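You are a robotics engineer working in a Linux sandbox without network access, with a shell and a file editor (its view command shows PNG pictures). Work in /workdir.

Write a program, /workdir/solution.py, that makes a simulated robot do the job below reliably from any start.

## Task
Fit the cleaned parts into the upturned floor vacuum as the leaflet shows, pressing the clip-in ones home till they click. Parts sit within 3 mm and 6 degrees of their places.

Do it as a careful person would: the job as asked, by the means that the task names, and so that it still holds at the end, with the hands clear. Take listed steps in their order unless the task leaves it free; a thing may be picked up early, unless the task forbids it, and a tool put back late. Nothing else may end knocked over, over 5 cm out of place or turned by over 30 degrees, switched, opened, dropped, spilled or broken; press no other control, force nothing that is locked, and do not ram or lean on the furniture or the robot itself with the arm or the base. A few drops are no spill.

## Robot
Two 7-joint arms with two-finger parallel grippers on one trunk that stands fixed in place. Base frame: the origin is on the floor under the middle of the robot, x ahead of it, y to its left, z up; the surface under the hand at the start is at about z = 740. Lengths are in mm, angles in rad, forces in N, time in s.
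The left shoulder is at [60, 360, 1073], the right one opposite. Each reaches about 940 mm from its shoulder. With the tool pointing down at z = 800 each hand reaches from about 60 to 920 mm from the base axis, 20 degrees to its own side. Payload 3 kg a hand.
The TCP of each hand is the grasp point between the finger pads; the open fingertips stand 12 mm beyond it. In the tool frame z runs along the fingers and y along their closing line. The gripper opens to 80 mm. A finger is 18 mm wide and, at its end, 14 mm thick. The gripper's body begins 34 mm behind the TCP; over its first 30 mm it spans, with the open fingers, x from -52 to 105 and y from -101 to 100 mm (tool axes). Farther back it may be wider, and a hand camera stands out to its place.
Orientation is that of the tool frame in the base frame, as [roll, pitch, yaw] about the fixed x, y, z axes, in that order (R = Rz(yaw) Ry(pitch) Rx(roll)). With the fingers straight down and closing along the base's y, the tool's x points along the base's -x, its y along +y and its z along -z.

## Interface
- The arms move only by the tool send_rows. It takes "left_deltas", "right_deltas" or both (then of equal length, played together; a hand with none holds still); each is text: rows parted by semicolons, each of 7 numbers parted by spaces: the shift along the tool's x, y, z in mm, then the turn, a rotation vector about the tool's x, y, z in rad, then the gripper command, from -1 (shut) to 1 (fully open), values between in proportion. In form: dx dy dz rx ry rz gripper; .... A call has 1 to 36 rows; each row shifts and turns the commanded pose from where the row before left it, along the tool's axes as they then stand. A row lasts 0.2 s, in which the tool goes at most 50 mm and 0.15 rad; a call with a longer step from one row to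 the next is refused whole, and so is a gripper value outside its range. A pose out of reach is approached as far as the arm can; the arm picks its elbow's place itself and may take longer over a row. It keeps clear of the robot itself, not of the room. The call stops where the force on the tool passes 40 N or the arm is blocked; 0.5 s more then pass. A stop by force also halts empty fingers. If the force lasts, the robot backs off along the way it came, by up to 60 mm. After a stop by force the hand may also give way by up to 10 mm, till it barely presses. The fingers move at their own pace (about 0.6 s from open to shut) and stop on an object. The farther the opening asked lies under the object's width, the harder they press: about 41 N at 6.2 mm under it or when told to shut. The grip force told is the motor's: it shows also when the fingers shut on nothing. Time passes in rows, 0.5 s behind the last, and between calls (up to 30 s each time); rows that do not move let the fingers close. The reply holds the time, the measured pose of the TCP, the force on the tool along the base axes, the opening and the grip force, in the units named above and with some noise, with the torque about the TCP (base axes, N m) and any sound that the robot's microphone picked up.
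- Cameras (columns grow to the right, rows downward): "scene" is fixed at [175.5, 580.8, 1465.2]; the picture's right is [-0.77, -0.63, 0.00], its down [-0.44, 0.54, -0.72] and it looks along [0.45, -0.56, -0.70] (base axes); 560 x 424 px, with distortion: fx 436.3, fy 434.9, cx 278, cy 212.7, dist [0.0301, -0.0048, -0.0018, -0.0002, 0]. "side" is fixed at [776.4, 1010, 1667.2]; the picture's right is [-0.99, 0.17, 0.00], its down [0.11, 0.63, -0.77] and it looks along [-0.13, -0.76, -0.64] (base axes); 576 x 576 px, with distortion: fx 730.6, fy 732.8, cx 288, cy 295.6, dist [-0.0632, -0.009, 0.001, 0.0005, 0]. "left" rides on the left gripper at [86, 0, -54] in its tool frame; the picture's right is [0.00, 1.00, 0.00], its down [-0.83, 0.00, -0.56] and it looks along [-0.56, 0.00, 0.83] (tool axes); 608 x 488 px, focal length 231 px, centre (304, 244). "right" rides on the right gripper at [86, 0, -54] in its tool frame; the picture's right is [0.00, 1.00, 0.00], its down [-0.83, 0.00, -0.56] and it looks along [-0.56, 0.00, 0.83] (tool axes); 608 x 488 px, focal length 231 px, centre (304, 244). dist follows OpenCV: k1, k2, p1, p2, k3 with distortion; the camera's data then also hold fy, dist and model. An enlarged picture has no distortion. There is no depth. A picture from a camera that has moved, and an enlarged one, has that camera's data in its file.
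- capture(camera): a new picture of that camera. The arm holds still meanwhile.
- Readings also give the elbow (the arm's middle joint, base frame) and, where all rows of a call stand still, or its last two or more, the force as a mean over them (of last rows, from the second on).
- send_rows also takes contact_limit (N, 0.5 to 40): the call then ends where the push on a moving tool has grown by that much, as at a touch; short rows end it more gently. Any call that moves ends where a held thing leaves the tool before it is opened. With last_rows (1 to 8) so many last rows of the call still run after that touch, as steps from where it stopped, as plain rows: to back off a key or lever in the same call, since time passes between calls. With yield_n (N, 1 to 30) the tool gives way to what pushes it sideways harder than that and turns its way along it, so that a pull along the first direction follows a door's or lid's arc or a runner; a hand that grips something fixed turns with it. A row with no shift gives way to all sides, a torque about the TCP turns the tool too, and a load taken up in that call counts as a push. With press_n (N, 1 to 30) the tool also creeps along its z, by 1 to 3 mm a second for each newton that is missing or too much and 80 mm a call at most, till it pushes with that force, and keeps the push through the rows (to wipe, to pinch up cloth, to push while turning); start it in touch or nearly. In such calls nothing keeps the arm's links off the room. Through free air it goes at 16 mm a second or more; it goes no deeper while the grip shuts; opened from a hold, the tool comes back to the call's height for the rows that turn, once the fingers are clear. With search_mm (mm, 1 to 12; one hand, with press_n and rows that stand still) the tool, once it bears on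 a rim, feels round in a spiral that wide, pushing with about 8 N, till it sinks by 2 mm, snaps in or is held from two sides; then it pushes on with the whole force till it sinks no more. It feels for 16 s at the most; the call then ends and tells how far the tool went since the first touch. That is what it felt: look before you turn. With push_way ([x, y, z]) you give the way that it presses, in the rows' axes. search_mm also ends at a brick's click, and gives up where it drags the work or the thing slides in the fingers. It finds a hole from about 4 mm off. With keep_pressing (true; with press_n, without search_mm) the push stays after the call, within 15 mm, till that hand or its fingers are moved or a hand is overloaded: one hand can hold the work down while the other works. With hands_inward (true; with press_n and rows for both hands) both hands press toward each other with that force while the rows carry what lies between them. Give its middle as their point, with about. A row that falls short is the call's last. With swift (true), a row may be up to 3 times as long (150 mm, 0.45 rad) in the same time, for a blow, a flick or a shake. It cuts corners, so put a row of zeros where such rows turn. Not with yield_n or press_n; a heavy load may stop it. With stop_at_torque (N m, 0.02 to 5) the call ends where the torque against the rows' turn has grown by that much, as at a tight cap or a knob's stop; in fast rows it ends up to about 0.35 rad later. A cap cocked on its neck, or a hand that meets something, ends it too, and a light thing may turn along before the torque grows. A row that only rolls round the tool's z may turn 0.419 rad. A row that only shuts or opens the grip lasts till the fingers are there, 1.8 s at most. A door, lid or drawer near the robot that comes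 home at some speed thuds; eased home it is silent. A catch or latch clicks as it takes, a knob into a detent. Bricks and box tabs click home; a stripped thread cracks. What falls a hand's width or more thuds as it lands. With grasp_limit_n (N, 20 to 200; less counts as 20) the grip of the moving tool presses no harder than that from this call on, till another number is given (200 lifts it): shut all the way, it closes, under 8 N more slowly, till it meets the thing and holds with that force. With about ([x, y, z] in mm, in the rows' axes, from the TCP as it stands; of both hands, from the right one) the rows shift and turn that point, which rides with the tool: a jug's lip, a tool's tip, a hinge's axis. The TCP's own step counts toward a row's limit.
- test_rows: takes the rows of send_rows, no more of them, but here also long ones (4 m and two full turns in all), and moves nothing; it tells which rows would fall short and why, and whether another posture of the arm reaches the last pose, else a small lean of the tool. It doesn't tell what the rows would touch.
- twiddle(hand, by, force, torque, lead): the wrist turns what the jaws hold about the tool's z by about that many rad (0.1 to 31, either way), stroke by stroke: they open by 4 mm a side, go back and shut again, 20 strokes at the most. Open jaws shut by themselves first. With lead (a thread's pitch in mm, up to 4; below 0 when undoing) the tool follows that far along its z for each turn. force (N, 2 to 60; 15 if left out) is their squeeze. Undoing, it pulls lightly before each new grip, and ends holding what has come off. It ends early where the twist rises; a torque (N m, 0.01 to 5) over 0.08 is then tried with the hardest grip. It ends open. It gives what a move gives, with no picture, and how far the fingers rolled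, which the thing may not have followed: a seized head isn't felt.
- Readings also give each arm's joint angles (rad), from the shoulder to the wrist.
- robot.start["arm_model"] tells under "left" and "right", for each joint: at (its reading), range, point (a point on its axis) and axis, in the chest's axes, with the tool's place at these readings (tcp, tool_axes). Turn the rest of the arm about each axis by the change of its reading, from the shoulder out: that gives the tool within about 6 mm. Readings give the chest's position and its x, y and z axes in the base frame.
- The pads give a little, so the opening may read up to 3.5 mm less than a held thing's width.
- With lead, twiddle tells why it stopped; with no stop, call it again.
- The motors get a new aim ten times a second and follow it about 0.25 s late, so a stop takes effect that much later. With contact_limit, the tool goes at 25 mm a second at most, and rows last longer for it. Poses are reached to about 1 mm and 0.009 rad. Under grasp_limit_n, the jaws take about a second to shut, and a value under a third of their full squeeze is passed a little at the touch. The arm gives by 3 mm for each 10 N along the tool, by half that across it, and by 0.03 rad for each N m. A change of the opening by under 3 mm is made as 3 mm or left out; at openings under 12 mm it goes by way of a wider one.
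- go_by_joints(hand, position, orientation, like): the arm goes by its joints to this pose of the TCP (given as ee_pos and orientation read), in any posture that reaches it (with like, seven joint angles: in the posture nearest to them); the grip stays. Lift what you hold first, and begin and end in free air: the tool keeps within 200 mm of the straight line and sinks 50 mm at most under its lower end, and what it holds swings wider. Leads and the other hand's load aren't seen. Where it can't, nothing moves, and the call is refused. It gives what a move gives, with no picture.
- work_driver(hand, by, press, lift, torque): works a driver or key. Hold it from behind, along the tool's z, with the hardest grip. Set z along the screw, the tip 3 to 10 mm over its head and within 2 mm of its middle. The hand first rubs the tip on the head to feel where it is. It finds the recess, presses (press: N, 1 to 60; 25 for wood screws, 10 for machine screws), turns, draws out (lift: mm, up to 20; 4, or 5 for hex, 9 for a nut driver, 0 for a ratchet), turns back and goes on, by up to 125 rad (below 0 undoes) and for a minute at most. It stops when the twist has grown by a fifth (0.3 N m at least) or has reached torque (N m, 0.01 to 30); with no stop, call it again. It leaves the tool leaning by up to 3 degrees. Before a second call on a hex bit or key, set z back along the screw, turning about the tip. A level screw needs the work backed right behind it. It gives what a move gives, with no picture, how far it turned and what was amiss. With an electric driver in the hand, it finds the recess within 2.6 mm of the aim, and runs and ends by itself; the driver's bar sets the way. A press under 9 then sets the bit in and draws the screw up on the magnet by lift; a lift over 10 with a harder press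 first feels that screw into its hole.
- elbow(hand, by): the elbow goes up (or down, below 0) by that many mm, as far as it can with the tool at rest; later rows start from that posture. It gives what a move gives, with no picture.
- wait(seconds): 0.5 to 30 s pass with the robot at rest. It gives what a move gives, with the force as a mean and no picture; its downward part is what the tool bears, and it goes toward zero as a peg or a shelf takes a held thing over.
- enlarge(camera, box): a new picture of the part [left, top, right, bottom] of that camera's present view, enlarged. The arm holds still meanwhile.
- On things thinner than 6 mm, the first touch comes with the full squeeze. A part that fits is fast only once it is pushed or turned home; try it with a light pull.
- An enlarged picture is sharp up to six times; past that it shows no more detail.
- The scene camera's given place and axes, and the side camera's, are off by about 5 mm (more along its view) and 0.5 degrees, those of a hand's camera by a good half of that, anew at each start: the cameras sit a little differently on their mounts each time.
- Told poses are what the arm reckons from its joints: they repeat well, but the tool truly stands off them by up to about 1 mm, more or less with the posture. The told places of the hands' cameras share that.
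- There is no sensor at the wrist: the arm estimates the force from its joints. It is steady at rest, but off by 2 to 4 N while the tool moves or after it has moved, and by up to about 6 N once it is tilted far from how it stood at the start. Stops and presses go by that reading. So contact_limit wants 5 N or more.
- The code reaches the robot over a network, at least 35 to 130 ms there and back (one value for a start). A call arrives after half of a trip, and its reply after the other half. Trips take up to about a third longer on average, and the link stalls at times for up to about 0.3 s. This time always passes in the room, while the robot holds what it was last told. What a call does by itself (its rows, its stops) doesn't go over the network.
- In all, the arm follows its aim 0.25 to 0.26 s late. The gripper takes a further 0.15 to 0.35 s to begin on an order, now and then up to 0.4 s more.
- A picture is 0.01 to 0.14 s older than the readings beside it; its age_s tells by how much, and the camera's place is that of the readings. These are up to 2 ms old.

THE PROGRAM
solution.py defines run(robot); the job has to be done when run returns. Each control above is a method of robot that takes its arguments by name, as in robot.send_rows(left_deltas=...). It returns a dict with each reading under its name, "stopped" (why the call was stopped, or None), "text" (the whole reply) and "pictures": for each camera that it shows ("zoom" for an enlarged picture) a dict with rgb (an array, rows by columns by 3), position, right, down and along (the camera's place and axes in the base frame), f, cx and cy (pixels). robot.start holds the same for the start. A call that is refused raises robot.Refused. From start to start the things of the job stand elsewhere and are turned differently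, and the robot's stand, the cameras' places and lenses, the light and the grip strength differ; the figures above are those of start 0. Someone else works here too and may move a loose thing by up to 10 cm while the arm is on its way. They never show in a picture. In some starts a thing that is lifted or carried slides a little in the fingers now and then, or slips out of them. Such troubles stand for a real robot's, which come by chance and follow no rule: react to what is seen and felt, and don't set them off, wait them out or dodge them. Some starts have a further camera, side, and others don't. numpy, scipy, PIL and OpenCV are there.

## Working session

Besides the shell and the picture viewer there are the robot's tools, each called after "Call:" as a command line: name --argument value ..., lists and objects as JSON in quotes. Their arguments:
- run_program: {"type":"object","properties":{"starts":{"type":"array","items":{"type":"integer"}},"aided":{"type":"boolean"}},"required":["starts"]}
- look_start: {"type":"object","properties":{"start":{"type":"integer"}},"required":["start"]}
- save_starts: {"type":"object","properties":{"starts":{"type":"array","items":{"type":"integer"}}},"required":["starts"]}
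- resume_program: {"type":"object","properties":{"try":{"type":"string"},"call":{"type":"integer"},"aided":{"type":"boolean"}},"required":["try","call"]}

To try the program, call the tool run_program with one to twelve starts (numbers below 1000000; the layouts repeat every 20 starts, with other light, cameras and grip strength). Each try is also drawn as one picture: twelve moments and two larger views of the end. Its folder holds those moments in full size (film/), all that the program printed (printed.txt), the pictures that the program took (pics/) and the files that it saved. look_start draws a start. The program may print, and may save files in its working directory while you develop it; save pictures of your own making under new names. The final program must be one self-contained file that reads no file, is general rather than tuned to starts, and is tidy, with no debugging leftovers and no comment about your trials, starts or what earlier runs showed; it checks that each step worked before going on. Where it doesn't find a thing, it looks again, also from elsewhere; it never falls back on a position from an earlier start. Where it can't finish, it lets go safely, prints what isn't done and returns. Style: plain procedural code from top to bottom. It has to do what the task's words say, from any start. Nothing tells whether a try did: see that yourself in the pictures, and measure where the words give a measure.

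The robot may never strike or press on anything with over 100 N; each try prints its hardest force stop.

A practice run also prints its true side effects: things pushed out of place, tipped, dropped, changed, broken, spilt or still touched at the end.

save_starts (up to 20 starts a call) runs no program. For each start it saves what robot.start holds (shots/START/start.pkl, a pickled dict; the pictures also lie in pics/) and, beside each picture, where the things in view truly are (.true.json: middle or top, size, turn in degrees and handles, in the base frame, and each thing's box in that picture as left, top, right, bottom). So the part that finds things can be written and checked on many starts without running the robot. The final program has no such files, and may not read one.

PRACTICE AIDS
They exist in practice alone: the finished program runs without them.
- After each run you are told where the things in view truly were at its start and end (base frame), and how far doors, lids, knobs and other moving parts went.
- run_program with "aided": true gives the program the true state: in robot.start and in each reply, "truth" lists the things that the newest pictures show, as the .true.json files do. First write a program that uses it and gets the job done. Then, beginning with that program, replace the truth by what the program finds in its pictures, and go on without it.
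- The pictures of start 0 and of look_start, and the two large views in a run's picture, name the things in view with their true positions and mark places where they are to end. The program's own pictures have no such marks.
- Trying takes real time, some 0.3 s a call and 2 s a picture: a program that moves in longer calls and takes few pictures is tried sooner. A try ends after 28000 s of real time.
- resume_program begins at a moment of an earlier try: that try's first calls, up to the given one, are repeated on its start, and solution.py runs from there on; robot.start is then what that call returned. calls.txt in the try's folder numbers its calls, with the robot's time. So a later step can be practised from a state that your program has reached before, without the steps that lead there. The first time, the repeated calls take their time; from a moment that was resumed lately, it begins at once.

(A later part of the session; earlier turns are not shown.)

Call:
run_program --starts '[198,202,212,214,197,199,200]'

```text
start 198: the program ran to its end; ended at 1059 s after 719 calls; force stops 0; side effects: none; picture: runs/038_start198/film.png
truly, at the start (base frame, mm): floor vacuum chassis middle [589.0, 140.0, 773.0], turned -90.0 degrees; bristle roller middle [407.0, 375.0, 754.0], turned -94.0 degrees; rubber roller middle [494.0, 391.0, 754.0], turned -103.0 degrees; battery pack middle [627.0, -274.0, 751.0], turned 131.0 degrees; dust cup middle [408.0, -38.0, 762.0], turned -88.0 degrees; pleated filter middle [528.0, -138.0, 757.0], turned -27.0 degrees; brush guard middle [623.0, 385.0, 746.0], turned -95.0 degrees; wheel unit middle [737.0, 458.0, 755.0], turned 103.0 degrees; wheel unit middle [759.0, 156.0, 755.0], turned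 -2.0 degrees; battery cover middle [630.0, -167.0, 747.0], turned 5.0 degrees; ball caster middle [479.0, -44.0, 752.0], turned -175.0 degrees; corner brush middle [715.0, -73.0, 748.0], turned -79.0 degrees; corner brush middle [861.0, -170.0, 748.0], turned 138.0 degrees; dust cup lid middle [447.0, -218.0, 746.0], turned 97.0 degrees; red label bottle middle [629.0, -350.0, 800.0], turned -90.0 degrees; caster stand middle [549.0, -205.0, 749.0], turned -90.0 degrees
truly, at the end (base frame, mm): floor vacuum chassis middle [589.0, 139.0, 773.0], turned -89.0 degrees; bristle roller middle [581.0, 139.0, 785.0], turned -89.0 degrees; rubber roller middle [614.0, 139.0, 785.0], turned 91.0 degrees; battery pack middle [526.0, 138.0, 784.0], turned 90.0 degrees; dust cup middle [674.0, 139.0, 784.0], turned -89.0 degrees; pleated filter middle [674.0, 104.0, 783.0], turned 91.0 degrees; brush guard middle [597.0, 139.0, 801.0], turned -89.0 degrees; wheel unit middle [599.0, 35.0, 794.0], turned -89.0 degrees; wheel unit middle [596.0, 243.0, 794.0], turned 91.0 degrees; battery cover middle [525.0, 138.0, 802.0], turned -89.0 degrees; ball caster middle [476.0, 138.0, 803.0], turned 91.0 degrees; corner brush middle [513.0, 48.0, 806.0], turned -90.0 degrees; corner brush middle [510.0, 212.0, 806.0], turned -90.0 degrees; dust cup lid middle [674.0, 139.0, 809.0], turned -89.0 degrees
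All parts are fitted.
calls 719 t 1059 real 884 MB 460 surveys 1 {'=====': 19, 'felt': 1, 'NOT HOME': 1, 'DRAG': 1, 'again': 1}

start 202: the program ran to its end; ended at 1142 s after 755 calls; force stops 1, the hardest at 40 N; side effects: none; picture: runs/038_start202/film.png
truly, at the start (base frame, mm): floor vacuum chassis middle [555.0, 117.0, 773.0], turned -89.0 degrees; bristle roller middle [337.0, 111.0, 754.0], turned -101.0 degrees; rubber roller middle [407.0, 364.0, 754.0], turned -97.0 degrees; battery pack middle [459.0, -319.0, 751.0], turned -173.0 degrees; dust cup middle [424.0, -135.0, 762.0], turned -90.0 degrees; pleated filter middle [520.0, -193.0, 757.0], turned 104.0 degrees; brush guard middle [550.0, 362.0, 746.0], turned -108.0 degrees; wheel unit middle [655.0, 388.0, 770.0], turned -10.0 degrees; wheel unit middle [711.0, 476.0, 755.0], turned -122.0 degrees; battery cover middle [608.0, -242.0, 747.0], turned -43.0 degrees; ball caster middle [515.0, -117.0, 752.0], turned 88.0 degrees; corner brush middle [356.0, -27.0, 748.0], turned 96.0 degrees; corner brush middle [792.0, -187.0, 748.0], turned -119.0 degrees; dust cup lid middle [345.0, -186.0, 746.0], turned 95.0 degrees; leaflet middle [823.0, 177.0, 873.0], turned -85.0 degrees; trigger head middle [477.0, -395.0, 772.0], turned 0.0 degrees
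truly, at the end (base frame, mm): floor vacuum chassis middle [552.0, 118.0, 773.0], turned -88.0 degrees; bristle roller middle [545.0, 118.0, 785.0], turned 92.0 degrees; rubber roller middle [577.0, 120.0, 785.0], turned -88.0 degrees; battery pack middle [489.0, 115.0, 784.0], turned 92.0 degrees; dust cup middle [637.0, 122.0, 784.0], turned -88.0 degrees; pleated filter middle [639.0, 86.0, 783.0], turned -88.0 degrees; brush guard middle [560.0, 118.0, 801.0], turned -88.0 degrees; wheel unit middle [564.0, 14.0, 794.0], turned -87.0 degrees; wheel unit middle [556.0, 222.0, 794.0], turned 92.0 degrees; battery cover middle [488.0, 116.0, 802.0], turned -88.0 degrees; ball caster middle [439.0, 114.0, 803.0], turned 141.0 degrees; corner brush middle [470.0, 37.0, 806.0], turned 152.0 degrees; corner brush middle [478.0, 201.0, 806.0], turned 32.0 degrees; dust cup lid middle [637.0, 122.0, 809.0], turned -87.0 degrees
All parts are fitted.
calls 755 t 1142 real 952 MB 529 surveys 1 {'=====': 20, 'LOST': 1, 'pick failed': 1, 'felt': 4, 'DRAG': 1, 'again': 2, 'passed its limit': 1}

start 212: the program ran to its end; ended at 1089 s after 733 calls; force stops 1, the hardest at 40 N; side effects: none; picture: runs/038_start212/film.png
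truly, at the start (base frame, mm): floor vacuum chassis middle [489.0, 40.0, 773.0], turned -90.0 degrees; bristle roller middle [309.0, 17.0, 754.0], turned -100.0 degrees; rubber roller middle [525.0, 275.0, 754.0], turned -33.0 degrees; battery pack middle [536.0, -152.0, 750.0], turned -94.0 degrees; dust cup middle [343.0, -187.0, 762.0], turned -126.0 degrees; pleated filter middle [460.0, -377.0, 757.0], turned 175.0 degrees; brush guard middle [494.0, 424.0, 746.0], turned -175.0 degrees; wheel unit middle [351.0, 293.0, 755.0], turned -37.0 degrees; wheel unit middle [668.0, 314.0, 755.0], turned 154.0 degrees; battery cover middle [531.0, -294.0, 747.0], turned -87.0 degrees; ball caster middle [359.0, -310.0, 752.0], turned 29.0 degrees; corner brush middle [618.0, -172.0, 748.0], turned -60.0 degrees; corner brush middle [657.0, -303.0, 748.0], turned -45.0 degrees; dust cup lid middle [451.0, -189.0, 746.0], turned -99.0 degrees; caster stand middle [449.0, -305.0, 749.0], turned -90.0 degrees; red label bottle middle [529.0, -450.0, 800.0], turned -90.0 degrees
truly, at the end (base frame, mm): floor vacuum chassis middle [488.0, 41.0, 773.0], turned -89.0 degrees; bristle roller middle [480.0, 41.0, 785.0], turned -90.0 degrees; rubber roller middle [512.0, 40.0, 785.0], turned -89.0 degrees; battery pack middle [424.0, 41.0, 784.0], turned -90.0 degrees; dust cup middle [573.0, 41.0, 784.0], turned -89.0 degrees; pleated filter middle [573.0, 5.0, 783.0], turned 89.0 degrees; brush guard middle [496.0, 41.0, 801.0], turned -89.0 degrees; wheel unit middle [495.0, 145.0, 794.0], turned 90.0 degrees; wheel unit middle [497.0, -63.0, 794.0], turned -89.0 degrees; battery cover middle [424.0, 40.0, 802.0], turned -89.0 degrees; ball caster middle [375.0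, 40.0, 803.0], turned -150.0 degrees; corner brush middle [411.0, -50.0, 806.0], turned -90.0 degrees; corner brush middle [416.0, 126.0, 806.0], turned 31.0 degrees; dust cup lid middle [573.0, 41.0, 809.0], turned -89.0 degrees; green label bottle middle [444.0, -530.0, 800.0], turned -90.0 degrees
All parts are fitted.
calls 733 t 1088 real 886 MB 445 surveys 1 {'=====': 20, 'pick failed': 1, 'felt': 2, 'SLID': 1, 'DRAG': 1, 'again': 1, '] out of reach': 1, 'passed its limit': 1}

start 214: the program ran to its end; ended at 1221 s after 808 calls; force stops 0; side effects: none; picture: runs/038_start214/film.png
truly, at the start (base frame, mm): floor vacuum chassis middle [511.0, 19.0, 773.0], turned -88.0 degrees; bristle roller middle [382.0, 268.0, 754.0], turned -125.0 degrees; rubber roller middle [676.0, 289.0, 754.0], turned 177.0 degrees; battery pack middle [342.0, -284.0, 750.0], turned -154.0 degrees; dust cup middle [308.0, -100.0, 762.0], turned -101.0 degrees; pleated filter middle [475.0, -429.0, 757.0], turned -57.0 degrees; brush guard middle [523.0, 270.0, 746.0], turned -98.0 degrees; wheel unit middle [730.0, 373.0, 755.0], turned 45.0 degrees; wheel unit middle [629.0, 220.0, 755.0], turned 88.0 degrees; battery cover middle [529.0, -335.0, 747.0], turned -90.0 degrees; ball caster middle [536.0, -407.0, 752.0], turned 107.0 degrees; corner brush middle [625.0, -210.0, 748.0], turned -140.0 degrees; corner brush middle [710.0, -336.0, 748.0], turned 94.0 degrees; dust cup lid middle [453.0, -201.0, 746.0], turned -104.0 degrees; leaflet middle [793.0, -10.0, 873.0], turned -90.0 degrees; caster stand middle [449.0, -355.0, 749.0], turned -90.0 degrees
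truly, at the end (base frame, mm): floor vacuum chassis middle [509.0, 19.0, 773.0], turned -87.0 degrees; bristle roller middle [502.0, 18.0, 785.0], turned 93.0 degrees; rubber roller middle [534.0, 21.0, 785.0], turned -87.0 degrees; battery pack middle [445.0, 16.0, 784.0], turned -87.0 degrees; dust cup middle [594.0, 23.0, 784.0], turned -87.0 degrees; pleated filter middle [596.0, -11.0, 783.0], turned 93.0 degrees; brush guard middle [517.0, 19.0, 801.0], turned -87.0 degrees; wheel unit middle [512.0, 123.0, 794.0], turned -87.0 degrees; wheel unit middle [522.0, -84.0, 794.0], turned 93.0 degrees; battery cover middle [445.0, 16.0, 802.0], turned -87.0 degrees; ball caster middle [396.0, 14.0, 803.0], turned -90.0 degrees; corner brush middle [436.0, -75.0, 806.0], turned -87.0 degrees; corner brush middle [428.0, 89.0, 806.0], turned -87.0 degrees; dust cup lid middle [594.0, 23.0, 809.0], turned -87.0 degrees; green label bottle middle [444.0, -580.0, 800.0], turned -90.0 degrees; trigger head middle [427.0, -495.0, 772.0], turned 0.0 degrees
All parts are fitted.
calls 808 t 1221 real 980 MB 492 surveys 1 {'=====': 19, 'LOST': 2, 'felt': 3, 'SLID': 2, 'NOT HOME': 1, 'DRAG': 1, 'again': 4, '] out of reach': 2}

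start 197: the program ran to its end; ended at 991 s after 666 calls; force stops 0; side effects: none; picture: runs/038_start197/film.png
truly, at the start (base frame, mm): floor vacuum chassis middle [687.0, 24.0, 773.0], turned -88.0 degrees; bristle roller middle [499.0, 265.0, 754.0], turned 81.0 degrees; rubber roller middle [568.0, 272.0, 754.0], turned 95.0 degrees; battery pack middle [674.0, -374.0, 751.0], turned 0.0 degrees; dust cup middle [476.0, -172.0, 762.0], turned -125.0 degrees; pleated filter middle [480.0, -362.0, 757.0], turned -138.0 degrees; brush guard middle [695.0, 291.0, 746.0], turned -78.0 degrees; wheel unit middle [820.0, 343.0, 755.0], turned 57.0 degrees; wheel unit middle [705.0, 446.0, 755.0], turned -71.0 degrees; battery cover middle [722.0, -306.0, 747.0], turned -1.0 degrees; ball caster middle [486.0, -40.0, 752.0], turned 144.0 degrees; corner brush middle [678.0, -187.0, 748.0], turned 103.0 degrees; corner brush middle [893.0, -268.0, 748.0], turned -26.0 degrees; dust cup lid middle [585.0, -194.0, 746.0], turned -87.0 degrees; caster stand middle [599.0, -305.0, 749.0], turned -90.0 degrees; trigger head middle [577.0, -445.0, 772.0], turned 0.0 degrees
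truly, at the end (base frame, mm): floor vacuum chassis middle [687.0, 24.0, 773.0], turned -88.0 degrees; bristle roller middle [679.0, 24.0, 785.0], turned 92.0 degrees; rubber roller middle [711.0, 25.0, 785.0], turned 92.0 degrees; battery pack middle [623.0, 22.0, 784.0], turned 92.0 degrees; dust cup middle [772.0, 26.0, 784.0], turned -88.0 degrees; pleated filter middle [773.0, -8.0, 783.0], turned 92.0 degrees; brush guard middle [695.0, 24.0, 801.0], turned -88.0 degrees; wheel unit middle [698.0, -80.0, 794.0], turned -88.0 degrees; wheel unit middle [692.0, 128.0, 794.0], turned -88.0 degrees; battery cover middle [623.0, 22.0, 802.0], turned 92.0 degrees; ball caster middle [574.0, 20.0, 803.0], turned -102.0 degrees; corner brush middle [619.0, -56.0, 806.0], turned 32.0 degrees; corner brush middle [613.0, 108.0, 806.0], turned 32.0 degrees; dust cup lid middle [772.0, 26.0, 809.0], turned -89.0 degrees
All parts are fitted.
calls 666 t 991 real 826 MB 317 surveys 1 {'=====': 17, 'felt': 2, 'again': 1}

start 199: the program ran to its end; ended at 1141 s after 774 calls; force stops 0; side effects: none; picture: runs/038_start199/film.png
truly, at the start (base frame, mm): floor vacuum chassis middle [585.0, 142.0, 773.0], turned -86.0 degrees; bristle roller middle [422.0, 395.0, 754.0], turned -90.0 degrees; rubber roller middle [487.0, 433.0, 754.0], turned -75.0 degrees; battery pack middle [373.0, 46.0, 750.0], turned 19.0 degrees; dust cup middle [425.0, -96.0, 762.0], turned -81.0 degrees; pleated filter middle [379.0, -228.0, 757.0], turned 2.0 degrees; brush guard middle [658.0, 475.0, 746.0], turned -6.0 degrees; wheel unit middle [608.0, 361.0, 755.0], turned -65.0 degrees; wheel unit middle [350.0, 335.0, 755.0], turned -86.0 degrees;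 battery cover middle [578.0, -228.0, 747.0], turned -73.0 degrees; ball caster middle [336.0, -149.0, 752.0], turned -101.0 degrees; corner brush middle [796.0, -138.0, 748.0], turned -119.0 degrees; corner brush middle [772.0, -259.0, 748.0], turned 117.0 degrees; dust cup lid middle [574.0, -95.0, 746.0], turned -80.0 degrees; caster stand middle [499.0, -205.0, 749.0], turned -90.0 degrees; red label bottle middle [579.0, -350.0, 800.0], turned -90.0 degrees
truly, at the end (base frame, mm): floor vacuum chassis middle [585.0, 143.0, 773.0], turned -86.0 degrees; bristle roller middle [576.0, 143.0, 785.0], turned -86.0 degrees; rubber roller middle [609.0, 144.0, 785.0], turned -86.0 degrees; battery pack middle [521.0, 139.0, 784.0], turned -86.0 degrees; dust cup middle [670.0, 148.0, 784.0], turned -86.0 degrees; pleated filter middle [672.0, 112.0, 783.0], turned 94.0 degrees; brush guard middle [593.0, 143.0, 801.0], turned -86.0 degrees; wheel unit middle [600.0, 40.0, 794.0], turned -86.0 degrees; wheel unit middle [585.0, 247.0, 794.0], turned 94.0 degrees; battery cover middle [521.0, 138.0, 802.0], turned 94.0 degrees; ball caster middle [472.0, 135.0, 803.0], turned -145.0 degrees; corner brush middle [502.0, 211.0, 806.0], turned -86.0 degrees; corner brush middle [520.0, 59.0, 806.0], turned 22.0 degrees; dust cup lid middle [670.0, 148.0, 809.0], turned -86.0 degrees
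All parts are fitted.
calls 774 t 1141 real 987 MB 463 surveys 2 {'=====': 18, 'LOST': 2, 'felt': 7, 'SLID': 6, 'again': 7}

start 200: the program ran to its end; ended at 1052 s after 701 calls; force stops 0; side effects: none; picture: runs/038_start200/film.png
truly, at the start (base frame, mm): floor vacuum chassis middle [650.0, -17.0, 773.0], turned -88.0 degrees; bristle roller middle [520.0, 329.0, 754.0], turned -116.0 degrees; rubber roller middle [448.0, -6.0, 754.0], turned -97.0 degrees; battery pack middle [667.0, -227.0, 750.0], turned -119.0 degrees; dust cup middle [553.0, -234.0, 762.0], turned 68.0 degrees; pleated filter middle [499.0, -426.0, 757.0], turned 80.0 degrees; brush guard middle [680.0, 235.0, 746.0], turned -80.0 degrees; wheel unit middle [511.0, 195.0, 755.0], turned -24.0 degrees; wheel unit middle [795.0, 328.0, 755.0], turned -30.0 degrees; battery cover middle [687.0, -348.0, 747.0], turned -75.0 degrees; ball caster middle [462.0, -351.0, 752.0], turned -58.0 degrees; corner brush middle [770.0, -225.0, 748.0], turned -66.0 degrees; corner brush middle [834.0, -359.0, 748.0], turned -94.0 degrees; dust cup lid middle [459.0, -182.0, 746.0], turned -94.0 degrees; trigger head middle [577.0, -495.0, 772.0], turned 0.0 degrees; caster stand middle [599.0, -355.0, 749.0], turned -90.0 degrees
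truly, at the end (base frame, mm): floor vacuum chassis middle [650.0, -16.0, 773.0], turned -88.0 degrees; bristle roller middle [642.0, -17.0, 785.0], turned 92.0 degrees; rubber roller middle [674.0, -16.0, 785.0], turned -88.0 degrees; battery pack middle [587.0, -18.0, 784.0], turned -88.0 degrees; dust cup middle [735.0, -13.0, 784.0], turned -88.0 degrees; pleated filter middle [737.0, -48.0, 783.0], turned -89.0 degrees; brush guard middle [658.0, -16.0, 801.0], turned -88.0 degrees; wheel unit middle [661.0, -120.0, 794.0], turned -88.0 degrees; wheel unit middle [655.0, 88.0, 794.0], turned -88.0 degrees; battery cover middle [586.0, -18.0, 802.0], turned -89.0 degrees; ball caster middle [537.0, -20.0, 803.0], turned 151.0 degrees; corner brush middle [575.0, -109.0, 806.0], turned -88.0 degrees; corner brush middle [562.0, 67.0, 806.0], turned 152.0 degrees; dust cup lid middle [735.0, -13.0, 809.0], turned -88.0 degrees
All parts are fitted.
calls 701 t 1052 real 876 MB 430 surveys 1 {'=====': 18, 'pick failed': 1, 'felt': 2, 'SLID': 4, 'again': 3}
```

```bash
cd /workdir; grep -v -E "test_rows|ELBOW|by: 200" runs/038_start199/log.txt | tail -130 | cut -c1-220
```

```text
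[369 t513] gripped lid 49.0 [0.1,0.1,-0.4,0,-0.2,0.0] pushed [-0.1,0] 0.99
[373 t522] held lid still [0,0,0,0.0] 0.79 slid [0.2,0,0.6,-0.2] 0.78  gap 49.0
[374 t522] chassis [0.2,-0.1,0.1,0,0.1,0.1] 1.0
[378 t526]     {'contact_limit': 8} stopped in row 2 (left hand): TOUCH {} p [669.9,151.2,825.8] F [0,1,2.3] gap 49.0
[378 t526] down lid short 0.14 [0.9,-0.5,3.7] enough 3
[379 t544]     {'press_n': 9, 'push_way': [-0.25728784939073446, -0.0010229225159096441, 0.9663342673140684], 'search_mm': 4}  {'the left tool went since the first touch': [-0.7, 1.2, -0.3]} p [669.5,152.3,825.4] F [-1.2
[379 t544] felt lid [0.5,0.6,3.3]
[383 t552] held lid still [0,-0.1,0,0.1] 0.77 slid [0,-0.1,0.2,-0.1] 0.78  gap 49.0
[384 t552] chassis [0.1,0.1,-0.3,0,-0.1,-0.1] 1.0
[387 t555]     {'contact_limit': 8} stopped in row 2 (left hand): TOUCH {} p [669.4,147,822.7] F [-0.2,0.2,1.0] gap 49.0
[387 t555] down lid short 0.05 [0.1,-0.4,0.9] enough 3
[395 t566] pressed lid [0.9,-0.2,2.1] [-1.0, 1.3, 9.5] 0
[395 t566] pressed lid [0.9,-0.2,2.1] [-1.0, 1.3, 9.5] 0
[398 t570]     {'press_n': 30, 'push_way': [-0.0017824952165757678, 0.0020414463913276024, 0.9999963275969739]}  {'heard': 'snap'} p [670.2,149.1,827.1] F [-5.4,3.4,30.1] gap 0.0
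[398 t570] pressed lid [1.1,-0.3,0.7] [-5.4, 3.4, 30.1] 1
[401 t572] ===== wheel left [-8,0,24,0,-37,0.0] [448,354,739.3] False 15.31  
[408 t588] last look wheel [-1.9,0.6,0.0] 0.5 0.74
[415 t596] gripped wheel 76.0 [-0.1,0.1,-0.1,0,-0.1,0.1] pushed [0.3,-0.1] 0.84
[422 t605] held wheel still [0,0,0,0.0] 0.92 slid [-0.1,0,0,0.0] 0.92  gap 76.0
[423 t610] laid wheel [-0.3,-0.5,0.4]
[427 t613] ===== wheel left [0,1.8,51.9,-11.8,11.8,89.4] [583.8,247,763.7] True 2.22  
[431 t621] last look wheel [-0.3,0.7,0.0] 0.34 0.49
[438 t629] gripped wheel 18.0 [-0.2,-0.4,-0.7,0.3,0,0.2] pushed [1.7,-0.3] 0.72
[442 t634] held wheel still [0,0.1,0,0.0] 0.06 slid [-2.1,0,5.7,-4.5] 0.78 SLID gap 17.1
[443 t634] chassis [-0.1,-0.1,0,0.1,0,0.1] 0.96
[449 t641]     {'contact_limit': 8} stopped in row 1 (left hand): TOUCH {} p [586.3,247.3,856.3] F [1.8,0.4,-1.0] gap 17.1
[449 t641] down wheel short 0.0 [0.7,-0.7,33.8] enough 3.0
[450 t646]     {'press_n': 9, 'push_way': [-0.3263592022330585, 0.0017218790573640382, 0.9452442574542906], 'search_mm': 4} stopped in row 8 (left hand): it sank and bears again, or is held from two sides {'the left tool
[450 t646] felt wheel [7.5,0.2,26.4]
[454 t651] held wheel still [0,0,0,0.0] 0.5 slid [3.6,0,1.5,4.6] 0.65  gap 17.1
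[455 t651] chassis [-0.1,-0.1,-0.2,0,0,0.0] 0.91
[458 t655]     {'contact_limit': 8} stopped in row 1 (left hand): TOUCH {} p [586,247.6,851.8] F [0.6,0.5,-1.3] gap 17.1
[458 t655] down wheel short 0.0 [0.4,-0.4,29.4] enough 3.0
[459 t665]     {'press_n': 9, 'push_way': [-0.3339114573152825, -0.0012866100876086429, 0.9426035663565393], 'search_mm': 4} stopped in row 8 (left hand): it sank and bears again, or is held from two sides {'the left too
[459 t665] felt wheel [8.7,-0.4,21.3]
[463 t669] held wheel still [0,0,0,0.0] 0.23 slid [2.1,0.1,1.8,16.3] 0.55 SLID gap 17.1
[464 t669] chassis [0.3,0,0.1,0,0,0.1] 0.97
[467 t674]     {'contact_limit': 8} stopped in row 1 (left hand): TOUCH {} p [588.1,248.2,852.2] F [0.5,0.5,-0.9] gap 17.1
[467 t674] down wheel short 0.0 [0.7,0.2,28.0] enough 3.0
[468 t689]     {'press_n': 9, 'push_way': [-0.0614115091864811, 0.0038004952523769497, 0.9981052964368414], 'search_mm': 4} stopped in row 8 (left hand): it sank and bears again, or is held from two sides {'the left tool
[468 t689] felt wheel [8,-0.1,17.7]
[472 t694] held wheel still [0,0,0,0] 0.15 slid [-0.4,-0.1,2.1,17.1] 0.6 SLID gap 17.2
[473 t694] chassis [0.1,-0.4,-0.2,0,0,0.0] 0.93
[477 t699]     {'contact_limit': 8} stopped in row 1 (left hand): TOUCH {} p [585.9,247.2,852.8] F [-0.4,-0.5,0.1] gap 17.2
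[477 t699] down wheel short 0.0 [0,-0.7,26.7] enough 3.0
[478 t712]     {'press_n': 9, 'push_way': [0.23823706646353524, 0.0006111494474628247, 0.9712068403070491], 'search_mm': 4} stopped in row 8 (left hand): it sank and bears again, or is held from two sides {'the left tool
[478 t712] felt wheel [4.4,0.9,19.6]
[482 t717] held wheel still [0,0,0.1,0.0] 0.04 slid [0.9,0,-1.4,5.4] 0.43 SLID gap 17.2
[483 t721]     {'contact_limit': 8} stopped in row 2 (left hand): TOUCH {} p [452.1,354.9,815.3] F [-0.2,-0.2,1.0] gap 17.2
[484 t722]     {'contact_limit': 8} stopped in row 1 (left hand): TOUCH {} p [452,354.9,815.3] F [-0.4,-0.6,0.8] gap 17.2
[484 t722] laid wheel [0.3,-0.8,14.2]
[485 t723]     {'contact_limit': 8} stopped in row 1 (left hand): TOUCH {} p [452.1,355,815.2] F [-0.3,-1,1.0] gap 17.2
[486 t724]     {'contact_limit': 8} stopped in row 1 (left hand): TOUCH {} p [451.9,354.9,815.1] F [-1.1,-0.3,1.5] gap 17.2
[488 t727] LOST wheel [447.6,353.9,783.7]
[496 t748]     {'hand': 'left', 'by': 200}  {'left hand out of reach, approached as far as the arm can': 'row 1'} p [342,215.1,1054.6] F [0.5,1.4,0.7] gap 23.2
[529 t780] chassis found 0.82 [(np.float32(-0.243), 0.61), (np.float32(-0.104), 0.34)]
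[529 t780] leaflet 757.51 -95.18 323.12 2.0
[529 t780] leaflet 757.51 -95.18 323.12 2.0
[529 t780] survey [582.2,143,797.4,0,0,-86.0] wheel:0.83@593,388 caster:0.61@337,-131 wheel:0.59@453,353 brush:0.43@774,-265 brush:0.37@799,-130  []
[533 t801] ===== wheel left [0,-1.8,51.9,11.8,11.8,-89.4] [583,247.3,763.4] True 2.7  
[537 t807] last look wheel [-0.2,-0.1,0.0] 0.18 0.49
[544 t815] gripped wheel 18.0 [-0.4,0.1,0.2,0,0.1,0.1] pushed [0.7,-0.1] 1.0
[548 t820] held wheel still [0,0,0,0] 0.85 slid [0,0,0.1,-0.1] 0.85  gap 18.0
[549 t820] chassis [0.3,0.1,-0.2,0,0.1,0.0] 0.96
[553 t826] down wheel short 6.25 [-0.2,-0.1,5.5] enough 9.25
[561 t838] pressed wheel [0.9,0.2,1.9] [-1.5, 1.1, 10.8] 0
[561 t838] pressed wheel [0.9,0.2,1.9] [-1.5, 1.1, 10.8] 0
[564 t842]     {'press_n': 30, 'push_way': [0.001551118010415874, -0.005375291927611812, 0.9999843500123442]}  {'heard': 'snap'} p [584.6,247.8,836.3] F [-7.3,1.3,29.8] gap 0.0
[564 t842] pressed wheel [0.1,0.2,0.8] [-7.3, 1.3, 29.8] 1
[567 t843] ===== wheel left [-10.9,0,22.1,0,-75,0.0] [563.7,430,754.3] False 23.78  
[571 t852] last look wheel [0.1,-0.3,0.0] 0.07 0.87
[578 t861] gripped wheel 76.0 [-0.4,0.2,-0.2,0,0.3,0.1] pushed [0.5,-0.1] 0.85
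[582 t866] held wheel still [0,0,0,0.0] 1.0 slid [0,0,0,0.1] 1.0  gap 76.0
[583 t871] laid wheel [-0.3,0.5,-0.1]
[587 t873] ===== wheel left [-8,0,24,0,-37,0.0] [650,462,739.3] False 12.74  
[594 t883] last look wheel [-0.1,0.3,0.0] 0.38 0.77
[601 t891] gripped wheel 76.1 [-0.4,0,-0.7,-0.2,0,0.3] pushed [0.2,0.0] 0.76
[607 t904]     {'hand': 'left', 'by': 200}  {'left hand out of reach, approached as far as the arm can': 'row 1'} p [657.9,466.7,859.5] F [1.3,1.9,-1.1] gap 76.1
[609 t905] held wheel still [0,-0.1,0,0.0] 0.59 slid [0,-0.1,0.1,-0.3] 0.6  gap 76.1
[610 t909] laid wheel [-0.1,-0.6,0.4]
[614 t912] ===== wheel left [0,0,50,0,0,90.0] [597.6,39.5,763.2] True 1.24  
[618 t920] last look wheel [0.6,0.4,0.0] 0.53 0.41
[625 t928] gripped wheel 18.0 [0,0.2,0.5,-0.2,0,-0.2] pushed [0.5,-0.2] 0.86
[629 t935] held wheel still [0,0,0,0] 0.51 slid [0.1,0,0,0] 0.51  gap 18.0
[630 t935] chassis [-0.4,0.5,0.6,0,0,-0.1] 0.93
[636 t942] down wheel short 6.58 [-0.4,0.1,5.6] enough 9.58
[644 t954] pressed wheel [0,-0.5,1.4] [-1.9, 0.5, 10.1] 0
[644 t954] pressed wheel [0,-0.5,1.4] [-1.9, 0.5, 10.1] 0
[647 t958]     {'press_n': 30, 'push_way': [0.000449834786894614, 0.0013773044245220364, 0.9999989503400426]}  {'heard': 'snap'} p [598.8,40.4,836.1] F [-13.7,8.8,31.5] gap 0.0
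[647 t958] pressed wheel [-0.2,-0.2,0.2] [-13.7, 8.8, 31.5] 1
[651 t959] ===== caster left [-5.5,0,26,0,-57,0.0] [470,135.4,785.0] True 3.4  
[658 t969] last look caster [1.2,-0.5,0.0] 1.64 0.67
[665 t977] gripped caster 22.6 [-0.2,0.7,-0.6,0.3,0.2,-0.2] pushed [0.1,0.0] 0.68
[671 t990]     {}  {'left hand out of reach, approached as far as the arm can': 'row 13 (row 13: joint 7 at its end (1 is at the shoulder); short by 7.0 mm and 0.087 rad)'} p [461.2,119,877.7] F [-1.7,-0.9,0.6] gap 22.6
[672 t991]     {'hand': 'left', 'by': 200}  {'left hand out of reach, approached as far as the arm can': 'row 1'} p [460.9,118.5,877.8] F [-0.9,-0.6,1.1] gap 22.6
[674 t994]     {'hand': 'left', 'by': 200}  {'left hand out of reach, approached as far as the arm can': 'row 1'} p [465.7,132.8,852.6] F [0.3,-1.1,1.1] gap 22.6
[675 t994] held caster still [0,0,0,0.0] 0.69 slid [-0.1,0,0.2,-0.2] 0.67  gap 22.6
[676 t994] chassis [-0.5,-0.7,-0.2,0,0,0] 0.75
[682 t1000]     {'contact_limit': 8} stopped in row 1 (left hand): TOUCH {} p [464.9,133.2,824.8] F [-1.2,-1.2,1.3] gap 22.6
[682 t1000] down caster short 1.8 [-0.2,0.3,13.4] enough 4.8
[683 t1005]     {'press_n': 9, 'push_way': [0.8384879910434818, -0.003082965658861912, 0.5449113544408963], 'search_mm': 4} stopped in row 8 (left hand): it sank and bears again, or is held from two sides {'the left tool
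[683 t1005] felt caster [1.7,-0.6,1.4]
[689 t1011]     {}  {'left hand out of reach, approached as far as the arm can': 'row 2 (row 2: joint 7 at its end (1 is at the shoulder); short by 2.0 mm and 0.052 rad)'} p [465,133.9,883.3] F [-0.5,-2.1,-0.1] gap 0.0
[695 t1027] pressed caster [0.6,-0.5,1.1] [-0.3, 1.1, 11.6] 0
[695 t1027] pressed caster [0.6,-0.5,1.1] [-0.3, 1.1, 11.6] 0
[698 t1031]     {'press_n': 30, 'push_way': [-0.004281059786195485, 0.001004623968871039, 0.9999903315821549]}  {'heard': 'snap'} p [471,136.6,831.7] F [-7.9,5.3,29.6] gap 0.0
[698 t1031] pressed caster [0.5,0.1,0.0] [-7.9, 5.3, 29.6] 1
[703 t1039] ===== brush right [-3.3,-5.6,15.5,0,0,60.0] [509.8,56.5,797.5] True 0.51  
[708 t1050] last look brush [-0.1,-0.9,0.0] 0.09 0.92
[715 t1058] gripped brush 22.8 [0.2,0.7,0.1,0.4,-0.2,-0.4] pushed [0.8,0.2] 1.0
[719 t1065] held brush still [0,0,0,0.7] 0.07 slid [-3,0,-1.2,0.6] 0.46 SLID gap 21.8
[720 t1065] chassis [1.3,0.8,-0.2,0,0,0.0] 0.99
[726 t1072]     {'contact_limit': 8} stopped in row 1 (right hand): TOUCH {} p [512.6,46.4,820.4] F [0.5,-0.6,0.1] gap 21.8
[726 t1072] down brush short 0.0 [0.1,0.8,8.9] enough 3.0
[727 t1076]     {'press_n': 9, 'push_way': [0.013999542671148509, 0.001592496839050302, 0.9999007334524841], 'search_mm': 4} stopped in row 8 (right hand): it sank and bears again, or is held from two sides {'the right t
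[727 t1076] felt brush [0.4,-2.4,2.2]
[728 t1078]     {'press_n': 30, 'push_way': [0.015999317342071415, -0.0015924490612624874, 0.9998707346205185]}  {'heard': 'snap'} p [512.8,42.9,812.4] F [-10.4,-9.4,30.3] gap 21.8
[736 t1089] pressed brush [0.6,0,0.4] [-2.8, -2.1, 10.5] 1
[736 t1089] pressed brush [0.6,0,0.4] [-2.8, -2.1, 10.5] 1
[739 t1090] ===== brush right [-4.2,-7.2,17.4,7.9,-13.6,59.6] [499.4,218.8,797.7] True 1.02  
[743 t1095] last look brush [-0.3,-0.6,0.0] 0.1 0.94
[750 t1103] gripped brush 22.6 [0.3,-0.3,0,-0.1,0.2,-0.5] pushed [0.7,0.1] 0.85
[754 t1111] held brush still [0.1,0,0.1,0.0] 1.0 slid [0.1,0,0.2,-0.5] 1.0  gap 22.6
[755 t1111] chassis [0.1,0.3,-0.2,0,0,0.1] 0.87
[761 t1117] down brush short 0.0 [0.5,0.2,1.4] enough 3.0
[762 t1120]     {'press_n': 30, 'push_way': [0.2628742295349339, -0.001536639487189323, 0.9648288854431659]}  {'heard': 'snap'} p [501.5,210.5,814.5] F [-9.6,-10.9,29.2] gap 22.6
[770 t1131] pressed brush [0.6,-0.3,0.2] [-1.2, -4.0, 10.7] 1
[770 t1131] pressed brush [0.6,-0.3,0.2] [-1.2, -4.0, 10.7] 1
[774 t1141]     {'hand': 'right', 'by': 200}  {'right hand out of reach, approached as far as the arm can': 'row 1'} p [247.8,-698.9,1131.0] F [0.4,0.6,0.2] gap 0.0
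[774 t1141] real seconds 986.73
```

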